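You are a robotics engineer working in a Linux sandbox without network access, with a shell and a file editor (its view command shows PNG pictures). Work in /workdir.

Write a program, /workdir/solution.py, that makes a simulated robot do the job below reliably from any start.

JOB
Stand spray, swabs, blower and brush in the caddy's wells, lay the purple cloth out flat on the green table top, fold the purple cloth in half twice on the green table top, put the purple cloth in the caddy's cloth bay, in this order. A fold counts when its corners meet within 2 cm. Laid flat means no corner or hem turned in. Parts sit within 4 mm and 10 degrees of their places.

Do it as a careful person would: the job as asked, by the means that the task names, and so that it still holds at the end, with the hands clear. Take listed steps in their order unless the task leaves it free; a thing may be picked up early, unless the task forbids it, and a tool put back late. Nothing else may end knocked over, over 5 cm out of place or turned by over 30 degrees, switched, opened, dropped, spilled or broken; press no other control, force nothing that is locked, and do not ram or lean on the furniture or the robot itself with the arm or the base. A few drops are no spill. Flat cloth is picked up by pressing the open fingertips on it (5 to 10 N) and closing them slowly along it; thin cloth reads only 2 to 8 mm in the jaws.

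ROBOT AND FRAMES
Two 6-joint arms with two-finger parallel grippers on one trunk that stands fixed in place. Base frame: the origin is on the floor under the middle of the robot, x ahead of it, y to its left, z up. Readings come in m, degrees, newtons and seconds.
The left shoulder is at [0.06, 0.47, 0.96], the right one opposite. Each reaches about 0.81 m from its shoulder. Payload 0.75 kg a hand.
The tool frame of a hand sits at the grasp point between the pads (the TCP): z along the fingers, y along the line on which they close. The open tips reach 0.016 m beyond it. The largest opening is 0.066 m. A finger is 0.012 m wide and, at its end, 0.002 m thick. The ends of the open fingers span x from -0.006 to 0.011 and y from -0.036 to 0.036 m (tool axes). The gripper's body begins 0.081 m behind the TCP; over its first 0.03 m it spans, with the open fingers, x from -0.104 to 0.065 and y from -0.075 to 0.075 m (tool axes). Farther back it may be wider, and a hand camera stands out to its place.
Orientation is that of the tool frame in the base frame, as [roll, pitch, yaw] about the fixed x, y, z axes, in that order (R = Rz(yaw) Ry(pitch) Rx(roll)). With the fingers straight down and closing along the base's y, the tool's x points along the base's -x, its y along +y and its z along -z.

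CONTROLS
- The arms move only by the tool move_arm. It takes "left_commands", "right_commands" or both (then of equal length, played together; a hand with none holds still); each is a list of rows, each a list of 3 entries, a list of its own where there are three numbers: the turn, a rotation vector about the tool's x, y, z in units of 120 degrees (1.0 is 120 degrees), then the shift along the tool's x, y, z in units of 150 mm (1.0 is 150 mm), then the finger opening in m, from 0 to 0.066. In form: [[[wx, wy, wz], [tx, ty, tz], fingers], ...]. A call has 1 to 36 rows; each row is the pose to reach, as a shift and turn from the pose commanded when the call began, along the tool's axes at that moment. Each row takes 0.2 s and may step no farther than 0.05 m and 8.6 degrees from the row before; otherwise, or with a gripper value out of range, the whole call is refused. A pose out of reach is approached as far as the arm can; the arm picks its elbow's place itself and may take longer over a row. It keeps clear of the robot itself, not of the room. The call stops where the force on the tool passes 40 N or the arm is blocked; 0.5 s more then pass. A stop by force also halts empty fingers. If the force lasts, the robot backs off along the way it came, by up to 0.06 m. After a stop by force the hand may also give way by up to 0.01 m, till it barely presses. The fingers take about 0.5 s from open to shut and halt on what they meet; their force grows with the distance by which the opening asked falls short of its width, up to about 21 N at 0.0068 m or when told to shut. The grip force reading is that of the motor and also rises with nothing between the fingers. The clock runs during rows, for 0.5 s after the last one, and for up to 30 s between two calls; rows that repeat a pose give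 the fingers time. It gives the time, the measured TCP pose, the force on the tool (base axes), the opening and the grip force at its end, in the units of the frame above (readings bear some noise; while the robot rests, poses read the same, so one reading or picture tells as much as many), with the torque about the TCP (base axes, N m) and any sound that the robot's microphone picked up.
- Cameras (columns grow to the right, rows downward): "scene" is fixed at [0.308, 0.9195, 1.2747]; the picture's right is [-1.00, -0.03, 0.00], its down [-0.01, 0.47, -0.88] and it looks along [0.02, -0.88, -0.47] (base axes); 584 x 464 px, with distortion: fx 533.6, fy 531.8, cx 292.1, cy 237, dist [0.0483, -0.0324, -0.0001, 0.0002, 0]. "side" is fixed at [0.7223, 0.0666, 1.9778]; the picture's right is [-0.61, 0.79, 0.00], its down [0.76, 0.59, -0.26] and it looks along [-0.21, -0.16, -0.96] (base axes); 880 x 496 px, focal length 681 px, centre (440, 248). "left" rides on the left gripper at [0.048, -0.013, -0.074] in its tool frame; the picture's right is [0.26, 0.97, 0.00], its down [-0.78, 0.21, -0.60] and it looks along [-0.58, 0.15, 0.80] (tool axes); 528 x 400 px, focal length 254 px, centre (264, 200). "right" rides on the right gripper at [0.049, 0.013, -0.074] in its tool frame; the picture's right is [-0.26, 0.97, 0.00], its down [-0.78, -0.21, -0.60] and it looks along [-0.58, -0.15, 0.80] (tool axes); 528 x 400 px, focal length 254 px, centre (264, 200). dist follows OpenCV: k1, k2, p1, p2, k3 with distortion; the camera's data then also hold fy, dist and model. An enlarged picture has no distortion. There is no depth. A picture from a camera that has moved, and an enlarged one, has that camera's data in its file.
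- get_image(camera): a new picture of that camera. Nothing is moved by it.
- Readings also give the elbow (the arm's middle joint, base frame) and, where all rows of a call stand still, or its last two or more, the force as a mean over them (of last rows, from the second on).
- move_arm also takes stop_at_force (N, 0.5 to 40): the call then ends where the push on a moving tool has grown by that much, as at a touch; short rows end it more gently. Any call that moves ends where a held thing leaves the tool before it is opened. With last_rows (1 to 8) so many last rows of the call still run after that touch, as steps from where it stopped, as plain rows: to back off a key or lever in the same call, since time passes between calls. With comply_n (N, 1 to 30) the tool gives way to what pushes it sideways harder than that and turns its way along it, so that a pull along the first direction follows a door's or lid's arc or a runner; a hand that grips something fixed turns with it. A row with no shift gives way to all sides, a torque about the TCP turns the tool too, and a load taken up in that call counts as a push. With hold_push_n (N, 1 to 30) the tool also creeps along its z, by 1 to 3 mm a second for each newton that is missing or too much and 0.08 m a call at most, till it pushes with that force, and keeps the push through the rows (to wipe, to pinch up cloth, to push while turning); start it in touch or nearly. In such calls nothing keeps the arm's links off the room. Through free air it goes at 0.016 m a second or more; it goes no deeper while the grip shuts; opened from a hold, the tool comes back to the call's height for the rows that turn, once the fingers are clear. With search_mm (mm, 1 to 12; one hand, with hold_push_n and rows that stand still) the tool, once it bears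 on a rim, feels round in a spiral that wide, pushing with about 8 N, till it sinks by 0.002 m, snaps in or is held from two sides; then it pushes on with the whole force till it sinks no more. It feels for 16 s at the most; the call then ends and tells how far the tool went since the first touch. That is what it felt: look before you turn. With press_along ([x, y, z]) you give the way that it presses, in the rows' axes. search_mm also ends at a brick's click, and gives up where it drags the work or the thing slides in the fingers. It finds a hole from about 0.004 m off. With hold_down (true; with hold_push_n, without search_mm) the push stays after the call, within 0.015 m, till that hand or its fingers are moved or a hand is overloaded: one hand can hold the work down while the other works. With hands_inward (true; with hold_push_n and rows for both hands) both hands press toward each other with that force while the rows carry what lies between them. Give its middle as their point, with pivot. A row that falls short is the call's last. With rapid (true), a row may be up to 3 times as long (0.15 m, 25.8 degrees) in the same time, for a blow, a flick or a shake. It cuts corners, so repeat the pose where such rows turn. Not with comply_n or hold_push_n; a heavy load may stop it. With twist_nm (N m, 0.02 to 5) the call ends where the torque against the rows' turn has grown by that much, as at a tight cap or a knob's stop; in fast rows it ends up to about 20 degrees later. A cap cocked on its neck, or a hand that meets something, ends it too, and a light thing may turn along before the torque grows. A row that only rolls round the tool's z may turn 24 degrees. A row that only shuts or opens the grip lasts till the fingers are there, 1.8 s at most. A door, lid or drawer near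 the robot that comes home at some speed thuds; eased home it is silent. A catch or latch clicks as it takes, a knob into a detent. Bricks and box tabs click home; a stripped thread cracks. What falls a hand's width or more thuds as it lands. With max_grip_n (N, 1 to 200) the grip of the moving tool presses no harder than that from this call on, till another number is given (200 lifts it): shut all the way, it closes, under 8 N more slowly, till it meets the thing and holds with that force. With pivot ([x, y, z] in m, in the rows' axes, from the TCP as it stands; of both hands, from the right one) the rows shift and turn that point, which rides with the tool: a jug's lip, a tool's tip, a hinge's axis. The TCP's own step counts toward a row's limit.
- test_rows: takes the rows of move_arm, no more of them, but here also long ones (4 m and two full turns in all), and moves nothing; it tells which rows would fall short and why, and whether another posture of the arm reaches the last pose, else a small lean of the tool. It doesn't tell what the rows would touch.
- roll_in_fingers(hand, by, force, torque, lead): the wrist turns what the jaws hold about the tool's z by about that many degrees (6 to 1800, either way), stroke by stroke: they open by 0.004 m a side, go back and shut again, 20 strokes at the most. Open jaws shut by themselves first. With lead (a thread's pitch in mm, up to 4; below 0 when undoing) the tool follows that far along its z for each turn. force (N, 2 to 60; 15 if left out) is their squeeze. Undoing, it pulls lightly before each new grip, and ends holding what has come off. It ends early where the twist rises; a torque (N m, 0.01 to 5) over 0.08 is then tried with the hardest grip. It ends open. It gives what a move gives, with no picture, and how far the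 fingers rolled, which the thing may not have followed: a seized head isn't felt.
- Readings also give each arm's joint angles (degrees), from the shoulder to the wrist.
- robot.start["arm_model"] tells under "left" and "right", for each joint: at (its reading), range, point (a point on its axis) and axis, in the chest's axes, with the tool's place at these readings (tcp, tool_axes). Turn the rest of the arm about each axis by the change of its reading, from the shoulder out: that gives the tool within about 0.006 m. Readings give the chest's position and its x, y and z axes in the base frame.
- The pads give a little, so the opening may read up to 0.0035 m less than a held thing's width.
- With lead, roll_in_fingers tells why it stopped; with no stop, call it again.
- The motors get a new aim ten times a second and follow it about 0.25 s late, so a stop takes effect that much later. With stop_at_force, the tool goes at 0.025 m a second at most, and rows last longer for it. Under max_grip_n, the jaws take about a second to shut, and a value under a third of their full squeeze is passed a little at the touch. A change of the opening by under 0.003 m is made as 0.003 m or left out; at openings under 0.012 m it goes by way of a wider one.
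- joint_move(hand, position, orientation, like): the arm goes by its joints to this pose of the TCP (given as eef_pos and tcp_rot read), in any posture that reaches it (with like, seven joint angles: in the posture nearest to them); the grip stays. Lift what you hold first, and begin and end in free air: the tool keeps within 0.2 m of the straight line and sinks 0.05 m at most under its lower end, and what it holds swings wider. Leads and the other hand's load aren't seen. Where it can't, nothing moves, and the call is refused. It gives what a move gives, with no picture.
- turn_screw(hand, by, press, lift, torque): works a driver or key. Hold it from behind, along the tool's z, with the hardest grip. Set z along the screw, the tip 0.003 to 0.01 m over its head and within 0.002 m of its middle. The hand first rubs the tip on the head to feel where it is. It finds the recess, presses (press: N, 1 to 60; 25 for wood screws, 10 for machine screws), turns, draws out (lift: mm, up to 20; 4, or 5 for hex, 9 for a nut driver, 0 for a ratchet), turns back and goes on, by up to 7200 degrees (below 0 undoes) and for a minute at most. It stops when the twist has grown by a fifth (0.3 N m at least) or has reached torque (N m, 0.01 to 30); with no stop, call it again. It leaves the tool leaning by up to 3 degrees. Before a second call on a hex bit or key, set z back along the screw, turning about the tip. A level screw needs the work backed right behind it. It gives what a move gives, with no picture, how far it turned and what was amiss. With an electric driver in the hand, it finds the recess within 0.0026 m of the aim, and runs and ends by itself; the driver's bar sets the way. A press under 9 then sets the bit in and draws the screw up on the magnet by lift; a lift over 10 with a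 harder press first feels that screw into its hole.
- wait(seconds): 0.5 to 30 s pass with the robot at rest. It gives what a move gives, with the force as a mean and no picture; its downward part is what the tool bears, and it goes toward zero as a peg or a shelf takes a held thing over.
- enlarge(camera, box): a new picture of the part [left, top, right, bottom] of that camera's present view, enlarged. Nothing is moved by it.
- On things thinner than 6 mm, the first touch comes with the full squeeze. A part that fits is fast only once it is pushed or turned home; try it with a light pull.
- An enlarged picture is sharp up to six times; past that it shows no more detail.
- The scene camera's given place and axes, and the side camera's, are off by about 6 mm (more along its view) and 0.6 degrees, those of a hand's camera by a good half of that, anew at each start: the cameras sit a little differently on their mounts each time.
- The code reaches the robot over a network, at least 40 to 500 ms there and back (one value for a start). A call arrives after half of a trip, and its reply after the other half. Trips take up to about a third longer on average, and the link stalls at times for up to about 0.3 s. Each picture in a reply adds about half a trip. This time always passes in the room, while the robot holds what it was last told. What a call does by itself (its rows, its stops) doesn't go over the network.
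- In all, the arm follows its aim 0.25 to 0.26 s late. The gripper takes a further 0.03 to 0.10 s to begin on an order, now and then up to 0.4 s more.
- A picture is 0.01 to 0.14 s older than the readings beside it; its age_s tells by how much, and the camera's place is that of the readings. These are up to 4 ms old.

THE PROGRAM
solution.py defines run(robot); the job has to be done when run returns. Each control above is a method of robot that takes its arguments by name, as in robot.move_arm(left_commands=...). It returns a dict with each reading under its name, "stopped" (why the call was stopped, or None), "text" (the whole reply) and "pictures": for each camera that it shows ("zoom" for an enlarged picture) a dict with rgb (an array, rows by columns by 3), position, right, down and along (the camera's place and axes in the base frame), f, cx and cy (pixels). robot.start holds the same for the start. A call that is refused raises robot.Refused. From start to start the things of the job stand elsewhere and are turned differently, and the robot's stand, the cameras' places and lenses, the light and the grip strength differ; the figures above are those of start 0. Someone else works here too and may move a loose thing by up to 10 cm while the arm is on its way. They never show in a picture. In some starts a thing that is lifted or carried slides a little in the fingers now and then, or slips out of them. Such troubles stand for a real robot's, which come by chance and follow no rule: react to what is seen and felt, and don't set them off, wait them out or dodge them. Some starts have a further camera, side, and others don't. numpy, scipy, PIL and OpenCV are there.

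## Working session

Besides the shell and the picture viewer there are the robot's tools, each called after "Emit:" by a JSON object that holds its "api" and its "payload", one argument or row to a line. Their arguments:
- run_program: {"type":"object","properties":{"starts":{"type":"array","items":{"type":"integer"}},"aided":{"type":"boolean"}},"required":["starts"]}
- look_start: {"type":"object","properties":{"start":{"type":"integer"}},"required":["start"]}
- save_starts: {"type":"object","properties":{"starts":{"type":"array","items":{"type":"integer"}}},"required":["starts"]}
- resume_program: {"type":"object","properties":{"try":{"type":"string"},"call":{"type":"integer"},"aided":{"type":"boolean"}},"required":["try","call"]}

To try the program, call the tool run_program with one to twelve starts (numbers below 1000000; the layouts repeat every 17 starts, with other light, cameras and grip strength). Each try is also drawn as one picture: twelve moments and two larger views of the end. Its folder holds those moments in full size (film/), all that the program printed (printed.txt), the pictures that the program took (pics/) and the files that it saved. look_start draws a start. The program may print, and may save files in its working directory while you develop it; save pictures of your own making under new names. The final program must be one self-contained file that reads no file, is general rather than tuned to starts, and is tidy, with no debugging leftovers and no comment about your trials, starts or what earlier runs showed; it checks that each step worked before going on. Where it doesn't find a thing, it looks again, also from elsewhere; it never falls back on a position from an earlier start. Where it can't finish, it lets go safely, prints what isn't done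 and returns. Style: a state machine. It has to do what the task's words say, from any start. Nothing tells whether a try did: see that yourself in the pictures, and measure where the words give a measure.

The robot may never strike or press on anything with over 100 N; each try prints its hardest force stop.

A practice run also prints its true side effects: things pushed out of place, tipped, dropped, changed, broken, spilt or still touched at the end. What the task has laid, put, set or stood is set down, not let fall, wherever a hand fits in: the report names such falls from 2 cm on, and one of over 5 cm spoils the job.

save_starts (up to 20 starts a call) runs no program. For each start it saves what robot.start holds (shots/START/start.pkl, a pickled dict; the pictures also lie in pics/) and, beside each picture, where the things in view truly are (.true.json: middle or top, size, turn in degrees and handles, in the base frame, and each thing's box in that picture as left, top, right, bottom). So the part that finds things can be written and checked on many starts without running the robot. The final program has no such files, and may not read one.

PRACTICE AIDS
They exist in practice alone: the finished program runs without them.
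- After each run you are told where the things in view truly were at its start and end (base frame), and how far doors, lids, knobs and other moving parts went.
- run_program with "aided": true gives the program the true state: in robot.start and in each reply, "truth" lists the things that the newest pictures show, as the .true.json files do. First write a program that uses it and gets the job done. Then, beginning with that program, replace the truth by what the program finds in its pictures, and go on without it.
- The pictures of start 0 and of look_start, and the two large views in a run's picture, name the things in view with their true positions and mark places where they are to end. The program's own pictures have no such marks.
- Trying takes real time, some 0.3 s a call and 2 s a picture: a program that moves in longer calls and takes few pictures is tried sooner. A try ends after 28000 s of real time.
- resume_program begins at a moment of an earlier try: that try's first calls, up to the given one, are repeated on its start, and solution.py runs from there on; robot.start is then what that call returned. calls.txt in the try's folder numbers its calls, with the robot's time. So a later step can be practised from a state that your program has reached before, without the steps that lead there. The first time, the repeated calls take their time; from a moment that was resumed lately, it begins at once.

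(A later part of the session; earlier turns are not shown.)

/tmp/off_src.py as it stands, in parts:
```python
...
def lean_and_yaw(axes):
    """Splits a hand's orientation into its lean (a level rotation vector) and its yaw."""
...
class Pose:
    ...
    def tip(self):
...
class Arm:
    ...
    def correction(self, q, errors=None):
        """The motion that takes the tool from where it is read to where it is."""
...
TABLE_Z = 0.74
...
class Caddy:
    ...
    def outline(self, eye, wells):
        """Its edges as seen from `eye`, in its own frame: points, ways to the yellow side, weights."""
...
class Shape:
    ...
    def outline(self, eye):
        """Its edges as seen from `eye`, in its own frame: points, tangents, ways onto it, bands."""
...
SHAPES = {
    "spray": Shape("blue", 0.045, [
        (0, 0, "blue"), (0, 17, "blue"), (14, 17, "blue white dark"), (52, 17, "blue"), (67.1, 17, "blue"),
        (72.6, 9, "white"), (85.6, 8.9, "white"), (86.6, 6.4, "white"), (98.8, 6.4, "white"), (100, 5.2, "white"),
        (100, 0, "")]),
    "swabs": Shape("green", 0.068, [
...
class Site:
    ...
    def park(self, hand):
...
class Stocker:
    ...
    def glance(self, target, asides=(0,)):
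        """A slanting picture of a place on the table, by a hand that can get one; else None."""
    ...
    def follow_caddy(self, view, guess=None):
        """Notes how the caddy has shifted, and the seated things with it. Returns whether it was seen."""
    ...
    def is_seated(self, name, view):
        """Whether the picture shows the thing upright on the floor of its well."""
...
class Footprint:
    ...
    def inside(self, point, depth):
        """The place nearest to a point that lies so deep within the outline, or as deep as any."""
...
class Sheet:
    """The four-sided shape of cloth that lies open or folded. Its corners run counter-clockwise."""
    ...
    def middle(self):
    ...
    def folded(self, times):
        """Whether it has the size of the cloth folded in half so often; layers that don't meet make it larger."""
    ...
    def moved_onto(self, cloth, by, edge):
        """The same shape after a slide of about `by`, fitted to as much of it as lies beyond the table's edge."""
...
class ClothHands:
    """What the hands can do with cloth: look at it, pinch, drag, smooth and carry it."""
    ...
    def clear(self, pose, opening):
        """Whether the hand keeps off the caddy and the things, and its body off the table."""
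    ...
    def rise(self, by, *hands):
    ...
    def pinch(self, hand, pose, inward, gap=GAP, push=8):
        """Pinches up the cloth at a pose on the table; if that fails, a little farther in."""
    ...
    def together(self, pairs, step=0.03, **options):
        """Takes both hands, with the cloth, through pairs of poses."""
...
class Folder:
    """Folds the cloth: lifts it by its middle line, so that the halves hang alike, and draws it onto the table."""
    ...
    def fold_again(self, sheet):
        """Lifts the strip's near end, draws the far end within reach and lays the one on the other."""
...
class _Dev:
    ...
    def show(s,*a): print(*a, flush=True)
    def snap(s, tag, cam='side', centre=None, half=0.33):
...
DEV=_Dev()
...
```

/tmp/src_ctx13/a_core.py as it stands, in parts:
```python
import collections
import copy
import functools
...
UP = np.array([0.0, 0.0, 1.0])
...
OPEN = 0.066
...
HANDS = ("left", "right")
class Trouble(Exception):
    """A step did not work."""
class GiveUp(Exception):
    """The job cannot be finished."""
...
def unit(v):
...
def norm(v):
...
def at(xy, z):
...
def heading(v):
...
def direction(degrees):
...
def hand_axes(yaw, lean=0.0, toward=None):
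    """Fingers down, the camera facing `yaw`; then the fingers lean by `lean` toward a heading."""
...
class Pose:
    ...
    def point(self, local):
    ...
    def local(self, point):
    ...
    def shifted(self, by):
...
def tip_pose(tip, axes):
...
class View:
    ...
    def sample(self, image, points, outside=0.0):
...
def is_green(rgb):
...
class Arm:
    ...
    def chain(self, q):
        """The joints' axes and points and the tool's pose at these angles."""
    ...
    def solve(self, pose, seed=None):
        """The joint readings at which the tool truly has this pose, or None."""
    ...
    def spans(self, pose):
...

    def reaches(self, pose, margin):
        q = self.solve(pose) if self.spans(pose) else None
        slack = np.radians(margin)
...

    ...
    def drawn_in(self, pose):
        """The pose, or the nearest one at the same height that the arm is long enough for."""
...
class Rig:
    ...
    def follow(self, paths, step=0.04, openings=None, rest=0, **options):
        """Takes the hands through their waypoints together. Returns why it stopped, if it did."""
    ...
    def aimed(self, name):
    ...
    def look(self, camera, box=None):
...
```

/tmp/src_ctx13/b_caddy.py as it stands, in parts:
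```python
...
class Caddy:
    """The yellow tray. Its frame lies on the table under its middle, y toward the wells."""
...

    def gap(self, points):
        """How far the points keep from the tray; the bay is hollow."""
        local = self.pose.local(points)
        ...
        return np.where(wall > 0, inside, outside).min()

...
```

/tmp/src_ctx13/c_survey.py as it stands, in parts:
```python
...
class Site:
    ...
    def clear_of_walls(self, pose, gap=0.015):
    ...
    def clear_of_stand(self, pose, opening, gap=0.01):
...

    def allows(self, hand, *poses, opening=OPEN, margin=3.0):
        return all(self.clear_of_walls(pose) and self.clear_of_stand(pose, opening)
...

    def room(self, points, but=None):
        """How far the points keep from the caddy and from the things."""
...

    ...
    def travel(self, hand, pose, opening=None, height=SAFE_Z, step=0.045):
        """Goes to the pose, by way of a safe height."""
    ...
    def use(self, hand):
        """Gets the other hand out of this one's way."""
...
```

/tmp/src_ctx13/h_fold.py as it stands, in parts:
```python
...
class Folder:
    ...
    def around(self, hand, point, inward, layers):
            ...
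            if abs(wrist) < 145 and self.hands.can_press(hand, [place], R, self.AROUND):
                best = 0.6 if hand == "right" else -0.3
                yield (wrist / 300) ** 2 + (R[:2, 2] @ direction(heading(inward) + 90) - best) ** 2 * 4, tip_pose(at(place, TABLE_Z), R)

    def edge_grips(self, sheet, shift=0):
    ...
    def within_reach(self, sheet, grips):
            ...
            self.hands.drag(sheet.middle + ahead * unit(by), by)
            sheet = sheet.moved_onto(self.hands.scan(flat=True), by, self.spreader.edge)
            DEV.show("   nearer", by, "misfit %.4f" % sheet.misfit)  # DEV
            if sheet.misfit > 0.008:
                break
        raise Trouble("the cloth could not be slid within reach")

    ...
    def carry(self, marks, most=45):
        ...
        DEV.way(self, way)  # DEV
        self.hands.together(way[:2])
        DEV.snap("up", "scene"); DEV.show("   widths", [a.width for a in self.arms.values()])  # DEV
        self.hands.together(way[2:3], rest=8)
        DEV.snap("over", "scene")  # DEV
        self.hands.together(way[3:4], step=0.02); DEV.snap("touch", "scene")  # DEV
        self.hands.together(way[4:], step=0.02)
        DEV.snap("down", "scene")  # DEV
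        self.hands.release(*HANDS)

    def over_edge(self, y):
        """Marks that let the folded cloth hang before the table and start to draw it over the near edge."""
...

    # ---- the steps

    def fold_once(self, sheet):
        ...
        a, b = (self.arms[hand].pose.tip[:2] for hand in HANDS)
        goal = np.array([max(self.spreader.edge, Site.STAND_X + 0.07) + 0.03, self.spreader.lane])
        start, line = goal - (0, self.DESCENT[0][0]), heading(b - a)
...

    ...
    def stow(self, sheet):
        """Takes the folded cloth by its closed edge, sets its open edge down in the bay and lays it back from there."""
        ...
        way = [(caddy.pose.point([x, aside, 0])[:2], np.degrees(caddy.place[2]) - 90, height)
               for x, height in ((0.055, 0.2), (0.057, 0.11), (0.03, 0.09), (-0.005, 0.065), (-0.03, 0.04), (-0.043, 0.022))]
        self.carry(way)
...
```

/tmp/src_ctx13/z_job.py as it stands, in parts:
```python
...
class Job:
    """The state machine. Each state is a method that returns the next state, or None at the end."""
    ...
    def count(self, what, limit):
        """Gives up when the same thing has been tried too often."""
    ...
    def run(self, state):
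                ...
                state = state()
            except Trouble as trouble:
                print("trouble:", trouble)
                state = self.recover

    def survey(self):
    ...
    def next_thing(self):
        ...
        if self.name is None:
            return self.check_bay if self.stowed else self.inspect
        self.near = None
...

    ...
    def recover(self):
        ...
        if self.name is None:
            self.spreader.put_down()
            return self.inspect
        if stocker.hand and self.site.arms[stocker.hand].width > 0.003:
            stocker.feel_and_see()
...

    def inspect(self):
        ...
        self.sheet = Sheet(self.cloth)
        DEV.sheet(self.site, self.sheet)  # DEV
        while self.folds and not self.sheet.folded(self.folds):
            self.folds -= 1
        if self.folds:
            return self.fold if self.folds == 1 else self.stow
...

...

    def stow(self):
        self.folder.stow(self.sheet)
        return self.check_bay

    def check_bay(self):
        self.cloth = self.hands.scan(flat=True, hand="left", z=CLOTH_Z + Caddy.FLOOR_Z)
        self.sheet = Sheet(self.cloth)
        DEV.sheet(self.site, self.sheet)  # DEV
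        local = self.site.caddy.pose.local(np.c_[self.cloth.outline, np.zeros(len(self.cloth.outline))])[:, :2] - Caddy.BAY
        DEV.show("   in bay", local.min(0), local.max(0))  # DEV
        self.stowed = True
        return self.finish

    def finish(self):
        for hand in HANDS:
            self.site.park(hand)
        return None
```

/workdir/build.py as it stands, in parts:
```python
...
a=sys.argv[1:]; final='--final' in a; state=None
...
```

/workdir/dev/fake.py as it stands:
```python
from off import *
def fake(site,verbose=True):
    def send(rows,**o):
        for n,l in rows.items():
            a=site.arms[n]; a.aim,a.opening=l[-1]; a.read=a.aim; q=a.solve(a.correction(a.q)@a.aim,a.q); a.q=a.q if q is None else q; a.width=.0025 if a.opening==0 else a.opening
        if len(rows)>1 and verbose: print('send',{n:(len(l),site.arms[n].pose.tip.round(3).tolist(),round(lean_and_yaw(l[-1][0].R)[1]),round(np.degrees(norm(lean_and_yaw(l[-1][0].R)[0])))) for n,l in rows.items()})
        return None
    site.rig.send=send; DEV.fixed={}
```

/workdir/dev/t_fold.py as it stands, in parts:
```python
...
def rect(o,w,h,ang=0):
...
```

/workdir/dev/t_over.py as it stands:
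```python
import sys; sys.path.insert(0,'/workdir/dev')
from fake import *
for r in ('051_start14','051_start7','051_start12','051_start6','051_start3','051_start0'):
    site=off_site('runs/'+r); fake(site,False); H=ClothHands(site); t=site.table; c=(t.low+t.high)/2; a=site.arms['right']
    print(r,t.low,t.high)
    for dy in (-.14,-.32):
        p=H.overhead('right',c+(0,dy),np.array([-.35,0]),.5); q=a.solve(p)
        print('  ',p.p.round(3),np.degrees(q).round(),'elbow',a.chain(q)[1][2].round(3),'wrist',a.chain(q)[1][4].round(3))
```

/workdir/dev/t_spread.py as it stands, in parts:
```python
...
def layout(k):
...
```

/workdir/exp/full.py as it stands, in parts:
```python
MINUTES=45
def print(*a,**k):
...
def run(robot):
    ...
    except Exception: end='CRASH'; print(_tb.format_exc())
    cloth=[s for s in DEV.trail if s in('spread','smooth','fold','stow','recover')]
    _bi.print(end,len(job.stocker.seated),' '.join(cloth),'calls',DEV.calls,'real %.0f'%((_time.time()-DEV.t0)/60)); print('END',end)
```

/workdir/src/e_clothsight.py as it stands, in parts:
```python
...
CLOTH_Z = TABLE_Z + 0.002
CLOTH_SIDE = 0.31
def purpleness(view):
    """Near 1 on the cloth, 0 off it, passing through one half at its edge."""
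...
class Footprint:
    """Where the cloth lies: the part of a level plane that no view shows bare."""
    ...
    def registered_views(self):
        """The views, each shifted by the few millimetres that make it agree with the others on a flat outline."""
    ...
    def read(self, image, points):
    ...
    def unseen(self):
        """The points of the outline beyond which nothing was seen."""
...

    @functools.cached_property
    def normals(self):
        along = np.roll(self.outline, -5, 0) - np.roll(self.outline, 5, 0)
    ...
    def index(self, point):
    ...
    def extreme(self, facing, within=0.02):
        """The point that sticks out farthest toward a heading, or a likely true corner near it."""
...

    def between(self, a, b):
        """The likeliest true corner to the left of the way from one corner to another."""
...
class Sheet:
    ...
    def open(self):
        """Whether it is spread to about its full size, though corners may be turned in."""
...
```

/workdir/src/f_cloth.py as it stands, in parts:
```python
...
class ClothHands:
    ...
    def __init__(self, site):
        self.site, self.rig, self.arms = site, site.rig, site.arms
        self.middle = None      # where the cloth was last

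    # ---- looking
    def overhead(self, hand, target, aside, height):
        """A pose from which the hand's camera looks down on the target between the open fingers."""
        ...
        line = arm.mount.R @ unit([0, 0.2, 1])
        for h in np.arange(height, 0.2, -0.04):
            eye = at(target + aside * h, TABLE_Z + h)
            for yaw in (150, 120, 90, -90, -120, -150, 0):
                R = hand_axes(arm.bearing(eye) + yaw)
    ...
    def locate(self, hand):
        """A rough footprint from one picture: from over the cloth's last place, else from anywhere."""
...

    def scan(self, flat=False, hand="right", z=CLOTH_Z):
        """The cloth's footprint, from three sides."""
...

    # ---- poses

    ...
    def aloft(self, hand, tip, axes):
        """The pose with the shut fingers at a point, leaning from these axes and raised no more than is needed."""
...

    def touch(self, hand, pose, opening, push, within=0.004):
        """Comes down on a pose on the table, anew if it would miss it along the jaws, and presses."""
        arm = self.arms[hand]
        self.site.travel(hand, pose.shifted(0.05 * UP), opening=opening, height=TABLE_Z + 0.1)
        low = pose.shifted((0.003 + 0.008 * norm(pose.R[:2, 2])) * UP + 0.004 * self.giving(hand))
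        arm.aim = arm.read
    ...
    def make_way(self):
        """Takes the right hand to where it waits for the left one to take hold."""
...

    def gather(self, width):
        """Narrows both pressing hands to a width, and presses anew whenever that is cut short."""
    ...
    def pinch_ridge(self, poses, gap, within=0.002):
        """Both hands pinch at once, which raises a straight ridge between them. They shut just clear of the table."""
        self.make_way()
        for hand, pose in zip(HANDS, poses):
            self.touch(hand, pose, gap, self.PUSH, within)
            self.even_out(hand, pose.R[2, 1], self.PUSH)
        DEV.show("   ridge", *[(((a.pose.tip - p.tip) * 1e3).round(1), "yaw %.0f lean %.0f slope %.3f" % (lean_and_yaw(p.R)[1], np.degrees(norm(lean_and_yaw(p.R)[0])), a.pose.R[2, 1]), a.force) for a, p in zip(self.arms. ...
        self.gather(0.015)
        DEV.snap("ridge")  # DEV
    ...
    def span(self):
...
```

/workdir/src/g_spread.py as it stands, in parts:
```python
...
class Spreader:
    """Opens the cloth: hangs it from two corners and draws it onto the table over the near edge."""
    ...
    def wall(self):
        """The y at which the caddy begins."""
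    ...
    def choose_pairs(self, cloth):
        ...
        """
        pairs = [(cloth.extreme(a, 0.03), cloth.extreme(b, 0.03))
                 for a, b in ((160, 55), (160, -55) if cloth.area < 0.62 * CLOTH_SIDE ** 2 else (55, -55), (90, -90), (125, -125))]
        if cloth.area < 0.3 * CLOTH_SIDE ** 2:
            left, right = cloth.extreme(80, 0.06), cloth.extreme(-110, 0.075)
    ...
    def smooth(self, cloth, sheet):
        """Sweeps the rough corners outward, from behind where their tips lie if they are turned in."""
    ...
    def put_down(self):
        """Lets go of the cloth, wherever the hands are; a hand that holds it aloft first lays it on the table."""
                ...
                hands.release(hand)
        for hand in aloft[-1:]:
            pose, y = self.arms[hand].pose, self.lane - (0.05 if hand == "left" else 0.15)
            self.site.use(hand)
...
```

```bash
cd /workdir && python3 - <<'E'
p='src/g_spread.py'; s=open(p).read()
old=s[s.index('        pairs = [(cloth.extreme(a, 0.03)'):s.index('        if cloth.area < 0.3 * CLOTH_SIDE')]
s=s.replace(old,'''        ways = (160, 55), (-160, -55), (55, -55), (90, -90), (125, -125)
        pairs = [(cloth.extreme(a, 0.03), cloth.extreme(b, 0.03)) for a, b in ways]
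''')
old=s[s.index('        for hand in aloft[-1:]:\n'):]
new='''        if hands.span() < 0.3:
            hands.part()
'''+old
s=s.replace(old,new)
open(p,'w').write(s)

p='src/a_core.py'; s=open(p).read()
old=s[s.index('    def reaches(self'):s.index('    def between(self')]
new='''    def posture(self, pose, margin):
        """The joint readings for a pose if they keep so many degrees from their stops, else None."""
        q = self.solve(pose) if self.spans(pose) else None
        slack = np.radians(margin)
        return q if q is not None and np.all((q > self.limits[:, 0] + slack) & (q < self.limits[:, 1] - slack)) else None

'''
s=s.replace(old,new); open(p,'w').write(s)

p='src/c_survey.py'; s=open(p).read()
old=s[s.index('    def allows(self'):s.index('    def room(self')]
new='''    def reaches(self, hand, pose, margin):
        """Whether the arm gets to the pose, with the back of its elbow off the side wall."""
        q = self.arms[hand].posture(pose, margin)
        if q is None or self.table is None:
            return q is not None
        joints = self.arms[hand].chain(q)[1]
        return joints[2, 1] - 0.11 * unit((joints[4] - joints[2])[:2])[1] > self.table.low[1] + 0.02

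    def allows(self, hand, *poses, opening=OPEN, margin=3.0):
        return all(self.clear_of_walls(pose) and self.clear_of_stand(pose, opening) and self.reaches(hand, pose, margin)
                   for pose in poses)

'''
s=s.replace(old,new); open(p,'w').write(s)

p='src/f_cloth.py'; s=open(p).read()
s=s.replace('''        self.middle = None      # where the cloth was last
''','''        self.seen = None        # the cloth's footprint at the last scan
        self.middle = None      # where it should be now
''')
old=s[s.index('        for h in np.arange(height, 0.2, -0.04):'):s.index('            for yaw in (150, 120')]
new='''        for h, ahead in itertools.product(np.arange(height, 0.2, -0.04), (0, 0.04, 0.08)):
            eye = at(target + aside * h + (ahead, 0), TABLE_Z + h)
'''
s=s.replace(old,new)
old=s[s.index('    def scan(self'):s.index('    # ---- poses')]
new='''    def look_down(self, hand, target, aside, rim):
        """An enlarged picture of a rim of points from over a target, as a list that is empty if there is none."""
        pose = self.overhead(hand, target, aside, np.clip(2.2 * np.linalg.norm(rim - target, axis=1).max(), 0.36, 0.5))
        if pose is None:
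            return []
        self.site.travel(hand, pose)
        return [self.site.look(hand, np.c_[rim, np.full(len(rim), CLOTH_Z)])]

    def scan(self, flat=False, hand="right", z=CLOTH_Z):
        """The cloth's footprint, from three sides; and from more if a part of it stayed hidden."""
        self.site.use(hand)
        cloth = self.locate(hand)
        rim = cloth.rim(0.025)
        views = [self.site.look(hand, np.c_[rim, np.full(len(rim), CLOTH_Z)])]
        for side in (300, 60):
            views += self.look_down(hand, cloth.middle, 0.27 * direction(side) - (0.06, 0), rim)
        for more in (0.03, 0.05, None):
            area = cloth.middle, np.linalg.norm(rim - cloth.middle, axis=1).max() + 0.02
            cloth = Footprint(views, *area, z=z)
            if not cloth.found:
                raise Trouble("the cloth is not to be seen")
            if len(cloth.unseen) < 6 or more is None:
                break
            rim = cloth.rim(more)
            views += self.look_down(hand, (cloth.middle + 2 * cloth.unseen[len(cloth.unseen) // 2]) / 3, np.array([-0.2, 0]), rim)
        if flat or cloth.area > 0.6 * CLOTH_SIDE ** 2:
            cloth = Footprint(cloth.registered_views(), *area, z=z)
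        DEV.scanned(self.site, cloth, views)  # DEV
        self.seen, self.middle = cloth, cloth.middle
        return cloth

    def make_sure(self, hand):
        """Checks that as much of the cloth's outline as the hand's camera shows is still where it was."""
        view = self.site.look(hand)
        rims = [np.c_[rim, np.full(len(rim), self.seen.z)] for rim in map(self.seen.rim, (-0.012, 0.014))]
        shown = np.min([view.sample(~view.hidden, rim[None]) for rim in rims], 0) > 0.99
        inner, outer = (view.sample(purpleness(view), rim[None]) > 0.5 for rim in rims)
        bare = view.sample(is_green(view.rgb), rims[0][None]) > 0.5
        wrong = (shown & (bare & ~inner | outer)).sum()
        DEV.show("      sure", hand, wrong, shown.sum())  # DEV
        if wrong > 4 + 0.3 * shown.sum():
            raise Trouble("the cloth has been moved")

'''
s=s.replace(old,new)
s=s.replace('''    def touch(self, hand, pose, opening, push, within=0.004):
        """Comes down on a pose on the table, anew if it would miss it along the jaws, and presses."""
        arm = self.arms[hand]
        self.site.travel(hand, pose.shifted(0.05 * UP), opening=opening, height=TABLE_Z + 0.1)
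''','''    def approach(self, hand, pose, opening):
        """Brings the hand over a pose on the table."""
        if norm(self.rig.aimed(hand).tip - pose.tip - 0.05 * UP) > 0.003 or self.arms[hand].opening != opening:
            self.site.travel(hand, pose.shifted(0.05 * UP), opening=opening, height=TABLE_Z + 0.1)

    def touch(self, hand, pose, opening, push, within=0.004):
        """Comes down on a pose on the table, anew if it would miss it along the jaws, and presses."""
        arm = self.arms[hand]
        self.approach(hand, pose, opening)
''')
s=s.replace('''        self.make_way()
        for hand, pose in zip(HANDS, poses):
            self.touch(hand, pose, gap, self.PUSH, within)
''','''        self.make_way()
        self.approach("left", poses[0], gap)
        self.make_sure("left")
        for hand, pose in zip(HANDS, poses):
            self.touch(hand, pose, gap, self.PUSH, within)
''')
s=s.replace('''    def gather(self, width):''','''    def part(self):
        """Takes the hands a little way from each other, and up."""
        away = at(unit((self.arms["left"].pose.tip - self.arms["right"].pose.tip)[:2]), 0)
        self.rig.follow({hand: [self.arms[hand].drawn_in(self.rig.aimed(hand).shifted(by * away + 0.02 * UP))]
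                         for hand, by in zip(HANDS, (0.02, -0.07))}, 0.02)

    def gather(self, width):''')
open(p,'w').write(s)

p='src/e_clothsight.py'; s=open(p).read()
s=s.replace('''    @functools.cached_property
    def margins(self):''','''    def rim(self, by):
        """Points, a centimetre apart, that lie so far outside the outline."""
        return self.outline[::10] + by * self.normals[::10]

    @functools.cached_property
    def margins(self):''')
open(p,'w').write(s)
E
grep -n "reaches(" src/*.py; grep -n "Spreader\|def fake" dev/*.py | head; sed -n 1,60p dev/t_fold.py
```

```text
src/c_survey.py:71:    def reaches(self, hand, pose, margin):
src/c_survey.py:80:        return all(self.clear_of_walls(pose) and self.clear_of_stand(pose, opening) and self.reaches(hand, pose, margin)
dev/fake.py:2:def fake(site,verbose=True):
dev/t_fold.py:9:    site=layout(k); fake(site,False); H=ClothHands(site); S=Spreader(H); F=Folder(S); F.far_corner=lambda g,a:g; DEV.ways=1; H.scan=lambda **k:None; H.middle=np.zeros(2)
dev/t_pairs.py:9:    fake(s,False); H=ClothHands(s); S=Spreader(H); t0=time.time(); out=[]
dev/t_spread.py:18:    site=layout(k); fake(site); H=ClothHands(site); S=Spreader(H); H.stretch=lambda:.28
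dev/t_why.py:6:    fake(s,False); H=ClothHands(s); S=Spreader(H); a,b=S.choose_pairs(fp)[0]
import sys; sys.path.insert(0,'/workdir/dev')
from t_spread import *
def rect(o,w,h,ang=0):
    s=Sheet.__new__(Sheet); c=o+np.array([w/2,-h/2]); R=spin(ang)[:2,:2]
    s.corners=c+np.array([[w,h],[-w,h],[-w,-h],[w,-h]])/2@R.T
    s.outline=np.concatenate([np.linspace(s.corners[k],s.corners[(k+1)%4],50) for k in range(4)]); s.misfit=0; s.sides=np.linalg.norm(np.roll(s.corners,-1,0)-s.corners,axis=1)
    s.moved_onto=lambda cloth,by,edge: rect(o+by,w,h,ang); return s
for k in map(int,sys.argv[2:]):
    site=layout(k); fake(site,False); H=ClothHands(site); S=Spreader(H); F=Folder(S); F.far_corner=lambda g,a:g; DEV.ways=1; H.scan=lambda **k:None; H.middle=np.zeros(2)
    print('==== layout',k,site.table.low,site.caddy.place); t=time.time(); x0=max(S.edge,.25)
    for c,step,sh in (('1',F.fold_once,rect(np.array([x0+.015,S.wall-.026]),.31,.31)),('2',F.fold_again,rect(np.array([x0+.022,S.wall-.025]),.31,.155)),('3',F.stow,rect(np.array([x0+.035,S.wall-.026]),.157,.157))):
        if c not in sys.argv[1]: continue
        site.park('left'); site.park('right'); print('--',step.__name__)
        try: step(sh)
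        except Trouble as e: print('TROUBLE',e)
    print('cpu %.1f'%(time.time()-t))
```

```bash
cd /workdir && python3 - <<'E'
p='src/h_fold.py'; s=open(p).read()
s=s.replace('''                best = 0.6 if hand == "right" else -0.3
                yield (wrist / 300) ** 2 + (R[:2, 2] @ direction(heading(inward) + 90) - best) ** 2 * 4, tip_pose(at(place, TABLE_Z), R)
''','''                # For the way to the bay the hands lean apart already, as they must there.
                leaning = R[:2, 2] @ direction(heading(inward) + 90) - (layers > 2) * (0.6 if hand == "right" else -0.3)
                yield (wrist / 300) ** 2 + 4 * leaning ** 2, tip_pose(at(place, TABLE_Z), R)
''')
old=s[s.index('    def over_edge('):s.index('    # ---- the steps')]
s=s.replace(old,'')
s=s.replace('''        self.hands.together(way[3:4], step=0.02); DEV.snap("touch", "scene")  # DEV
        self.hands.together(way[4:], step=0.02)
''','''        self.hands.together(way[3:], step=0.02)
''')
s=s.replace('''        self.hands.together(way[:2])
        DEV.snap("up", "scene"); DEV.show("   widths", [a.width for a in self.arms.values()])  # DEV
        self.hands.together(way[2:3], rest=8)
        DEV.snap("over", "scene")  # DEV
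''','''        self.hands.together(way[:2])
        DEV.snap("up", "scene"); DEV.show("   widths", [a.width for a in self.arms.values()])  # DEV
        self.hands.together(way[2:3], rest=8)
''')
s=s.replace("Site.STAND_X + 0.07) + 0.03, self.spreader.lane])","Site.STAND_X + 0.07) + 0.04, self.spreader.lane])")
s=s.replace("((0.055, 0.2), (0.057, 0.11), (0.03, 0.09), (-0.005, 0.065), (-0.03, 0.04), (-0.043, 0.022))","((0.055, 0.2), (0.057, 0.11), (0.03, 0.09), (-0.002, 0.065), (-0.025, 0.04), (-0.036, 0.022))")
s=s.replace('''            sheet = sheet.moved_onto(self.hands.scan(flat=True), by, self.spreader.edge)
            DEV.show("   nearer", by, "misfit %.4f" % sheet.misfit)  # DEV
            if sheet.misfit > 0.008:
                break
''','''            cloth = self.hands.scan(flat=True)
            was, sheet = sheet, sheet.moved_onto(cloth, by, self.spreader.edge)
            DEV.show("   nearer", by, "misfit %.4f" % sheet.misfit); DEV.sheet(self.site, Sheet(cloth))  # DEV
            if sheet.misfit > 0.008:
                break
            if cloth.outline[:, 0].min() > self.spreader.edge and abs(cloth.area / was.area - 1) < 0.03:
                sheet = Sheet(cloth)
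''')
s+='''
    def fetch(self, cloth):
        """Takes the cloth out of the bay again and puts it on the table."""
        place = cloth.inside(self.site.caddy.pose.point([*Caddy.BAY, 0])[:2], 0.025)
        poses = (tip_pose(at(place, TABLE_Z + Caddy.FLOOR_Z), hand_axes(yaw, lean))
                 for lean in self.hands.LEANS for yaw in (-45, -70, -20))
        pose = next((pose for pose in poses if self.site.allows("left", pose.shifted(-0.013 * UP), pose.shifted(0.04 * UP))
                     and self.hands.clear(pose.shifted(0.008 * UP), self.hands.GAP)), None)
        if pose is None:
            raise GiveUp("the cloth cannot be taken out of the caddy")
        self.site.use("left")
        self.hands.pinch("left", pose, direction(180))
        self.hands.rise(0.1, "left")
        self.spreader.put_down()
'''
open(p,'w').write(s)

p='src/z_job.py'; s=open(p).read()
s=s.replace('''            except Trouble as trouble:
                print("trouble:", trouble)
                state = self.recover
''','''            except GiveUp as reason:
                print("giving up:", reason)
                state = self.give_up
            except (Trouble, ArithmeticError, LookupError, ValueError) as trouble:
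                print("trouble:", trouble)
                None if isinstance(trouble, Trouble) else DEV.show(_tb.format_exc())  # DEV
                state = self.recover
''')
s=s.replace("            return self.check_bay if self.stowed else self.inspect","            return self.finish if self.stowed else self.inspect")
s=s.replace('''            self.spreader.put_down()
            return self.inspect
''','''            self.spreader.put_down()
            return self.check_wells if self.stowed else self.inspect
''')
s=s.replace('''        DEV.sheet(self.site, self.sheet)  # DEV
        while self.folds''','''        DEV.sheet(self.site, self.sheet)  # DEV
        if self.site.caddy.gap(at(self.cloth.middle, TABLE_Z)[None]) <= 0:
            return self.check_bay
        while self.folds''')
old=s[s.index('    def stow(self):'):]
new='''    def stow(self):
        self.folder.stow(self.sheet)
        return self.check_bay

    def check_bay(self):
        self.count("put the cloth in the bay", 6)
        self.cloth = self.hands.scan(flat=True, hand="left", z=CLOTH_Z + Caddy.FLOOR_Z)
        self.stocker.follow_caddy(self.cloth.views[0])
        self.sheet = Sheet(self.cloth)
        beyond = self.site.caddy.beyond_bay(self.cloth.outline)
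        DEV.sheet(self.site, self.sheet); DEV.show("   beyond bay %.4f" % beyond.max(), self.site.caddy.place)  # DEV
        if beyond.min() > 0:
            return self.inspect
        self.stowed = self.folds == 2 and beyond.max() < 0.004 and self.sheet.folded(2)
        return self.check_wells if self.stowed else self.fetch

    def fetch(self):
        self.folds = 0
        self.folder.fetch(self.cloth)
        return self.inspect

    def check_wells(self):
        """Makes sure that the work with the cloth has left the four things in their wells."""
        stocker, doubtful = self.stocker, list(self.stocker.seated)
        for aside in (0, 35, -35):
            view = doubtful and stocker.glance(self.site.caddy.pose.point([0, Caddy.WELL_Y, 0]), (aside, 0))
            doubtful = [name for name in doubtful if view and not stocker.is_seated(name, view)]
        for name in doubtful:
            stocker.seated.remove(name)
            del self.site.things[name]
        return self.next_thing

    def finish(self):
        for hand in HANDS:
            self.site.park(hand)
        return None

    def give_up(self):
        """Lets go safely and tells what is not done."""
        for step in self.set_aside if self.stocker.hand else self.spreader.put_down, self.finish:
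            with contextlib.suppress(Exception):
                step()
        undone = [f"the {name} is not in its well" for name in SHAPES if name not in self.stocker.seated]
        undone += ["the cloth is not folded twice"] * (self.folds < 2) + ["the cloth is not in its bay"] * (not self.stowed)
        print("not done:", "; ".join(undone) or "the last check")
        return None


def run(robot):
    job = Job(robot)
    job.run(job.survey)
'''
s=s.replace(old,new)
s=s.replace("        if self.site.caddy.gap(at(self.cloth.middle, TABLE_Z)[None]) <= 0:\n","        if self.site.caddy.beyond_bay(self.cloth.middle[None])[0] < 0:\n")
open(p,'w').write(s)

p='src/b_caddy.py'; s=open(p).read()
s=s.replace('''    def gap(self, points):
        """How far the points keep from the tray''','''    def beyond_bay(self, places):
        """How far outside the bay's walls the places lie."""
        return abs(self.pose.local(np.c_[places, np.zeros(len(places))])[:, :2] - self.BAY).max(1) - self.BAY_HALF

    def gap(self, points):
        """How far the points keep from the tray''')
open(p,'w').write(s)
p='src/a_core.py'; s=open(p).read()
s=s.replace('import collections\n','''"""Stands four things in a caddy's wells, then spreads a cloth, folds it twice and puts it in the caddy's bay.

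The hands' cameras do the seeing. Pictures of the caddy first tell how far off the arms' readings are;
after that, places are in the base frame, in metres and degrees. The class Job is the state machine.
"""
import collections
import contextlib
''',1); open(p,'w').write(s)
p='dev/t_fold.py'; s=open(p).read()
s=s.replace("H.scan=lambda **k:None;","H.scan=lambda **k:type('C',(),dict(outline=np.zeros((1,2)),area=1));H.make_sure=lambda h:None; DEV.sheet=lambda *a:None; Sheet.__init__=lambda s,c:None;"); open(p,'w').write(s)
p='exp/full.py'; s=open(p).read()
s=s.replace("cloth=[s for s in DEV.trail if s in('spread','smooth','fold','stow','recover')]","cloth=[s for s in DEV.trail if s in('spread','smooth','fold','stow','recover','fetch','give_up')]"); open(p,'w').write(s)
E
python3 dev/t_fold.py 123 0 8 1 14 2>&1 | grep -v "^      miss\|hover\|^         \|ridge" | cut -c1-130 | grep "====\|--\|HIT\|FAR\|CLASH\|TROUBLE\|nearer\|cpu\|Error\|line"; python3 dev/t_spread.py 0 8 14 2>&1 | cut -c1-170 | tail -40; python3 dev/t_over.py
```

```text
==== layout 0 [ 0.328 -0.648] [ 0.5544  0.1884 -0.0004]
-- fold_once
-- fold_again
TROUBLE the right hand's way leads out of its reach
  File "/workdir/dev/t_fold.py", line 13, in <module>
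    site.park('left'); site.park('right'); print('--',step.__name__)
  File "/tmp/off_src.py", line 1062, in park
  File "/tmp/off_src.py", line 1057, in travel
  File "/tmp/off_src.py", line 1041, in move
  File "/tmp/off_src.py", line 410, in go
  File "/tmp/off_src.py", line 382, in follow
==== layout 0 [ 0.328 -0.648] [ 0.5544  0.1884 -0.0004]
   pair q1.00 q1.00 True
   pinch left [ 0.367 -0.044] yaw -0 lean 10 0.0025
   pinch right [ 0.636 -0.044] yaw 30 lean 43 0.0025
send {'left': (18, [0.435, -0.028, 1.08], -82, 31), 'right': (18, [0.435, -0.288, 1.08], -60, 21)}
send {'left': (28, [0.504, -0.027, 0.751], -57, 28), 'right': (28, [0.503, -0.304, 0.752], -59, 21)}
   laid False short 0.132 t 0
cpu 1.2
==== layout 8 [ 0.32  -0.704] [0.5479 0.1485 0.0417]
   pair q1.00 q1.00 True
   pinch left [ 0.364 -0.089] yaw -15 lean 30 0.0025
   pinch right [ 0.633 -0.089] yaw 15 lean 37 0.0025
send {'left': (18, [0.429, -0.072, 1.082], -82, 43), 'right': (18, [0.427, -0.332, 1.08], -75, 20)}
send {'left': (26, [0.472, -0.069, 0.748], -66, 38), 'right': (26, [0.471, -0.348, 0.752], -74, 20)}
   laid False short 0.156 t 0
cpu 1.1
==== layout 14 [ 0.178 -0.648] [0.4035 0.1904 0.0035]
   pair q1.00 q1.00 True
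   pinch left [ 0.229 -0.043] yaw 30 lean 30 0.0025
   pinch right [ 0.498 -0.042] yaw -0 lean 10 0.0025
send {'left': (19, [0.287, -0.026, 1.08], -60, 15), 'right': (19, [0.287, -0.286, 1.08], -88, 10)}
send {'left': (23, [0.492, -0.026, 0.752], -61, 29), 'right': (23, [0.492, -0.302, 0.752], -88, 10)}
   laid False short 0.000 t 0
cpu 0.6
051_start14 [ 0.088 -0.66 ] [0.72  0.424]
   [ 0.276 -0.267  1.165] [ 80. -16. 109. -63.  98. -87.] elbow [ 0.056 -0.493  1.265] wrist [ 0.107 -0.198  1.246]
   [ 0.254 -0.459  1.157] [ 41. -22. 106. -42. 118. -57.] elbow [ 0.016 -0.508  1.26 ] wrist [ 0.242 -0.313  1.293]
051_start7 [ 0.228 -0.648] [0.748 0.416]
   [ 0.361 -0.257  1.164] [  63.  -20.  114.  -65.   65. -107.] elbow [ 0.039 -0.51   1.262] wrist [ 0.176 -0.244  1.242]
   [ 0.356 -0.45   1.163] [ 39. -32. 121. -60.  74. -98.] elbow [-0.024 -0.539  1.246] wrist [ 0.208 -0.349  1.253]
051_start12 [ 0.228 -0.648] [0.752 0.428]
   [ 0.364 -0.251  1.165] [  63.  -18.  113.  -67.   66. -111.] elbow [ 0.042 -0.504  1.264] wrist [ 0.18  -0.239  1.241]
   [ 0.36  -0.443  1.164] [  40.  -31.  121.  -62.   75. -101.] elbow [-0.021 -0.537  1.247] wrist [ 0.21  -0.345  1.251]
051_start6 [ 0.228 -0.7  ] [0.752 0.372]
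   [ 0.361 -0.309  1.164] [  58.  -24.  117.  -64.   71. -107.] elbow [ 0.024 -0.527  1.258] wrist [ 0.184 -0.273  1.243]
   [ 0.353 -0.5    1.162] [ 28. -31. 119. -56.  77. -99.] elbow [-0.034 -0.519  1.247] wrist [ 0.231 -0.379  1.26 ]
051_start3 [ 0.276 -0.644] [0.796 0.424]
   [ 0.409 -0.255  1.165] [  56.  -12.  107.  -69.   64. -109.] elbow [ 0.057 -0.474  1.266] wrist [ 0.225 -0.227  1.241]
   [ 0.404 -0.445  1.163] [  33.  -24.  115.  -64.   69. -101.] elbow [ 0.005 -0.506  1.259] wrist [ 0.256 -0.342  1.251]
051_start0 [ 0.328 -0.652] [0.852 0.424]
   [ 0.463 -0.26   1.164] [  49.   -4.   99.  -67.   62. -107.] elbow [ 0.084 -0.443  1.264] wrist [ 0.28  -0.217  1.241]
   [ 0.457 -0.449  1.162] [  27.  -14.  107.  -62.   65. -101.] elbow [ 0.046 -0.477  1.266] wrist [ 0.313 -0.341  1.252]
```

```bash
cd /workdir && sed -i 's/except Trouble as e: print(.TROUBLE.,e)/except Trouble as e: print("TROUBLE",e); print(*[l for l in _tb.format_exc().splitlines() if "line" in l],sep="\\n"); site=layout(k); fake(site,False); H.site=S.site=F.site=site; H.rig=site.rig; H.arms=S.arms=F.arms=site.arms/' dev/t_fold.py && python3 dev/t_fold.py 2 0 2>&1 | grep -v "^      miss\|hover\|^         " | cut -c1-200
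```

```text
==== layout 0 [ 0.328 -0.648] [ 0.5544  0.1884 -0.0004]
-- fold_again
   ridge (array([ 0.7, -1.1, 10.8]), 'yaw -91 lean 30 slope 0.050', array([-0.4,  0.1,  0.6])) (array([1.2, 1.2, 7. ]), 'yaw -90 lean 3 slope 0.050', array([ 0.1, -0.9, -0.2]))
      [372 -23  50] y -91 l 30  [ 372 -146   50] y -90 l  3  
      [347 -23 110] y -91 l 30  [ 347 -146  110] y -90 l  3  
      [327 -23 115] y -91 l 30  [ 327 -146  115] y -90 l  3  
      [377 -23 115] y -91 l 30  [ 377 -146  115] y -90 l  3  
   corner [ 0.532  -0.1616] [0.175 0.   ] [0.0025, 0.0025]
      [423 -23  92] y -91 l 30  [ 423 -146   92] y -90 l  3  
      [458 -23  60] y -91 l 30  [ 458 -146   60] y -90 l  3  
      [481 -23  29] y -91 l 30  [ 481 -146   29] y -90 l  3  
      [492 -23  12] y -91 l 30  [ 492 -146   12] y -90 l  3  
   placed [ 0.1  0.  -0.1] [-0. -0. -0.]
TROUBLE the right hand's way leads out of its reach
Traceback (most recent call last):
  File "/workdir/dev/t_fold.py", line 14, in <module>
    try: step(sh)
  File "/tmp/off_src.py", line 2547, in fold_again
    hands.smooth(goal + offset - 0.056 * along, along)
    ~~~~~~~~~~~~^^^^^^^^^^^^^^^^^^^^^^^^^^^^^^^^^^^^^^
  File "/tmp/off_src.py", line 2074, in smooth
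    self.touch(hand, tip_pose(at(place, TABLE_Z), R), 0.0, 4)
    ~~~~~~~~~~^^^^^^^^^^^^^^^^^^^^^^^^^^^^^^^^^^^^^^^^^^^^^^^
  File "/tmp/off_src.py", line 1965, in touch
    self.site.move(hand, low, step=0.02)
    ~~~~~~~~~~~~~~^^^^^^^^^^^^^^^^^^^^^^
  File "/tmp/off_src.py", line 1041, in move
    stopped = self.rig.go(hand, *poses, **options)
  File "/tmp/off_src.py", line 410, in go
    return self.follow({name: poses}, openings=None if opening is None else {name: opening}, **options)
  File "/tmp/off_src.py", line 382, in follow
    raise Trouble(f"the {name} hand's way leads out of its reach")
off.Trouble: the right hand's way leads out of its reach

During handling of the above exception, another exception occurred:

Traceback (most recent call last):
  File "/workdir/dev/t_fold.py", line 15, in <module>
    except Trouble as e: print("TROUBLE",e); print(*[l for l in _tb.format_exc().splitlines() if "line" in l],sep="\n"); site=layout(k); fake(site,False); H.site=S.site=F.site=site; H.rig=site.rig; H.
NameError: name '_tb' is not defined
```

```bash
cd /workdir && sed -i 's/^from t_spread import \*/from t_spread import *\nimport traceback as _tb/' dev/t_fold.py && cat > /tmp/dbg.py <<'E'
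import sys; sys.path.insert(0,'/workdir/dev')
from t_spread import *
site=layout(0); fake(site,False); H=ClothHands(site); a=site.arms['right']
mv=site.move
def move(h,*p,**k):
    print(h,np.degrees(site.arms[h].q).round(),[(x.tip.round(3).tolist(),round(lean_and_yaw(x.R)[1]),round(np.degrees(norm(lean_and_yaw(x.R)[0]))),None if site.arms[h].solve(x) is None else np.degrees(site.arms[h].solve(x)).round().tolist()) for x in p]); mv(h,*p,**k)
site.move=move
for y in (-.146,-.023): print(H.smooth(np.array([.476,y]),direction(0)))
E
python3 /tmp/dbg.py 2>&1 | cut -c1-330 | head -20
```

```text
left [41. 10. 86.  0. 85. 41.] [([0.33, 0.44, 1.04], 0, 0, [6.0, -16.0, 107.0, 0.0, 90.0, 9.0])]
right [61. 17. 65.  0. 99. 60.] [([0.476, -0.146, 0.84], 90, 3, [40.0, 40.0, 70.0, -3.0, 69.0, -50.0]), ([0.476, -0.146, 0.79], 90, 3, [40.0, 44.0, 72.0, -4.0, 62.0, -50.0])]
right [ 41.  44.  72.  -3.  62. -50.] [([0.477, -0.145, 0.747], 90, 3, [40.0, 48.0, 72.0, -4.0, 57.0, -50.0])]
True
right [ 37.  50.  61.  -3.  67. -53.] [([0.51, -0.145, 0.84], 90, 3, [38.0, 46.0, 58.0, -3.0, 74.0, -53.0]), ([0.476, -0.023, 0.84], 91, 20, [44.0, 48.0, 57.0, 13.0, 61.0, -53.0]), ([0.476, -0.023, 0.79], 91, 20, [44.0, 52.0, 59.0, 14.0, 55.0, -55.0])]
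right [ 44.  52.  59.  14.  55. -55.] [([0.477, -0.022, 0.75], 91, 20, [44.0, 56.0, 59.0, 15.0, 51.0, -56.0])]
True
```

```bash
cd /workdir && cat > /tmp/dbg.py <<'E'
import sys; sys.argv=['x','2']; exec(open('/workdir/dev/t_fold.py').read())
site=layout(0); fake(site,False); H=ClothHands(site); S=Spreader(H); F=Folder(S); F.far_corner=lambda g,a:g; H.make_sure=lambda h:None; H.middle=np.zeros(2)
mv=site.move
def move(h,*p,**k):
    print(h,np.degrees(site.arms[h].q).round(),[(x.tip.round(3).tolist(),round(lean_and_yaw(x.R)[1]),round(np.degrees(norm(lean_and_yaw(x.R)[0]))),None if site.arms[h].solve(x) is None else np.degrees(site.arms[h].solve(x)).round().tolist()) for x in p]); mv(h,*p,**k)
site.move=move
F.fold_again(rect(np.array([S.edge+.022,S.wall-.025]),.31,.155))
E
python3 /tmp/dbg.py 2>&1 | grep "^right\|^left" | cut -c1-400 | tail -7
```

```text
left [41. 10. 86.  0. 85. 41.] [([0.372, -0.023, 0.84], -91, 30, [52.0, 37.0, 81.0, 26.0, 41.0, -52.0]), ([0.372, -0.023, 0.79], -91, 30, [52.0, 42.0, 82.0, 30.0, 36.0, -58.0])]
left [ 52.  42.  81.  31.  37. -58.] [([0.373, -0.024, 0.751], -91, 30, [52.0, 47.0, 82.0, 33.0, 32.0, -62.0])]
right [16. 12. 87. -1. 83. 15.] [([0.372, -0.146, 0.84], -90, 3, [48.0, 25.0, 95.0, -4.0, 58.0, 138.0]), ([0.372, -0.146, 0.79], -90, 3, [48.0, 30.0, 97.0, -4.0, 51.0, 139.0])]
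right [ 48.  30.  96.  -4.  51. 139.] [([0.373, -0.144, 0.747], -90, 3, [48.0, 36.0, 97.0, -4.0, 45.0, 139.0])]
left [ 41.  63.  32.  23.  66. -53.] [([0.51, -0.012, 0.93], -91, 30, [40.0, 57.0, 25.0, 21.0, 78.0, -48.0]), ([0.33, 0.44, 1.04], 0, 0, [6.0, -16.0, 107.0, 0.0, 90.0, 9.0])]
right [ 36.  48.  56.  -3.  74. 126.] [([0.476, -0.146, 0.84], 90, 3, [40.0, 40.0, 70.0, -3.0, 69.0, -50.0]), ([0.476, -0.146, 0.79], 90, 3, [40.0, 44.0, 72.0, -4.0, 62.0, -50.0])]
right [ 40.  44.  72.  -4.  62. 310.] [([0.477, -0.145, 0.747], 90, 3, [40.0, 48.0, 72.0, -4.0, 58.0, -50.0])]
```

```bash
cd /workdir && python3 - <<'E'
p='dev/fake.py'; s=open(p).read()
s=s.replace("            a=site.arms[n]; a.aim,a.opening=l[-1];","            a=site.arms[n]\n            for p,_ in l[::2]:\n                q=a.solve(a.correction(a.q)@p,a.q); a.q=a.q if q is None else q\n            a.aim,a.opening=l[-1];")
open(p,'w').write(s)
E
python3 dev/t_fold.py 123 0 8 1 3 6 12 14 2>&1 | cut -c1-130 | grep "====\|--\|HIT\|FAR\|CLASH\|TROUBLE\|nearer\|cpu\|Error\|line"; python3 build.py exp/full.py; sed -i 's/^MINUTES=45/MINUTES=50/' exp/full.py;  python3 build.py exp/full.py
```

```text
==== layout 0 [ 0.328 -0.648] [ 0.5544  0.1884 -0.0004]
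-- fold_once
-- fold_again
-- stow
cpu 1.9
==== layout 8 [ 0.32  -0.704] [0.5479 0.1485 0.0417]
-- fold_once
   nearer [-0.04  0.  ] misfit 0.0000
-- fold_again
-- stow
cpu 2.2
==== layout 1 [ 0.276 -0.694] [0.4899 0.1502 0.0329]
-- fold_once
-- fold_again
-- stow
cpu 1.9
==== layout 3 [ 0.276 -0.644] [ 0.4977  0.1925 -0.001 ]
-- fold_once
-- fold_again
-- stow
cpu 1.9
==== layout 6 [ 0.228 -0.698] [0.4535 0.1404 0.0035]
-- fold_once
-- fold_again
-- stow
cpu 1.9
==== layout 12 [ 0.228 -0.648] [0.4535 0.1904 0.0035]
-- fold_once
-- fold_again
-- stow
cpu 1.9
==== layout 14 [ 0.178 -0.648] [0.4035 0.1904 0.0035]
-- fold_once
-- fold_again
-- stow
cpu 2.0
built 2927 lines
built 2927 lines
```

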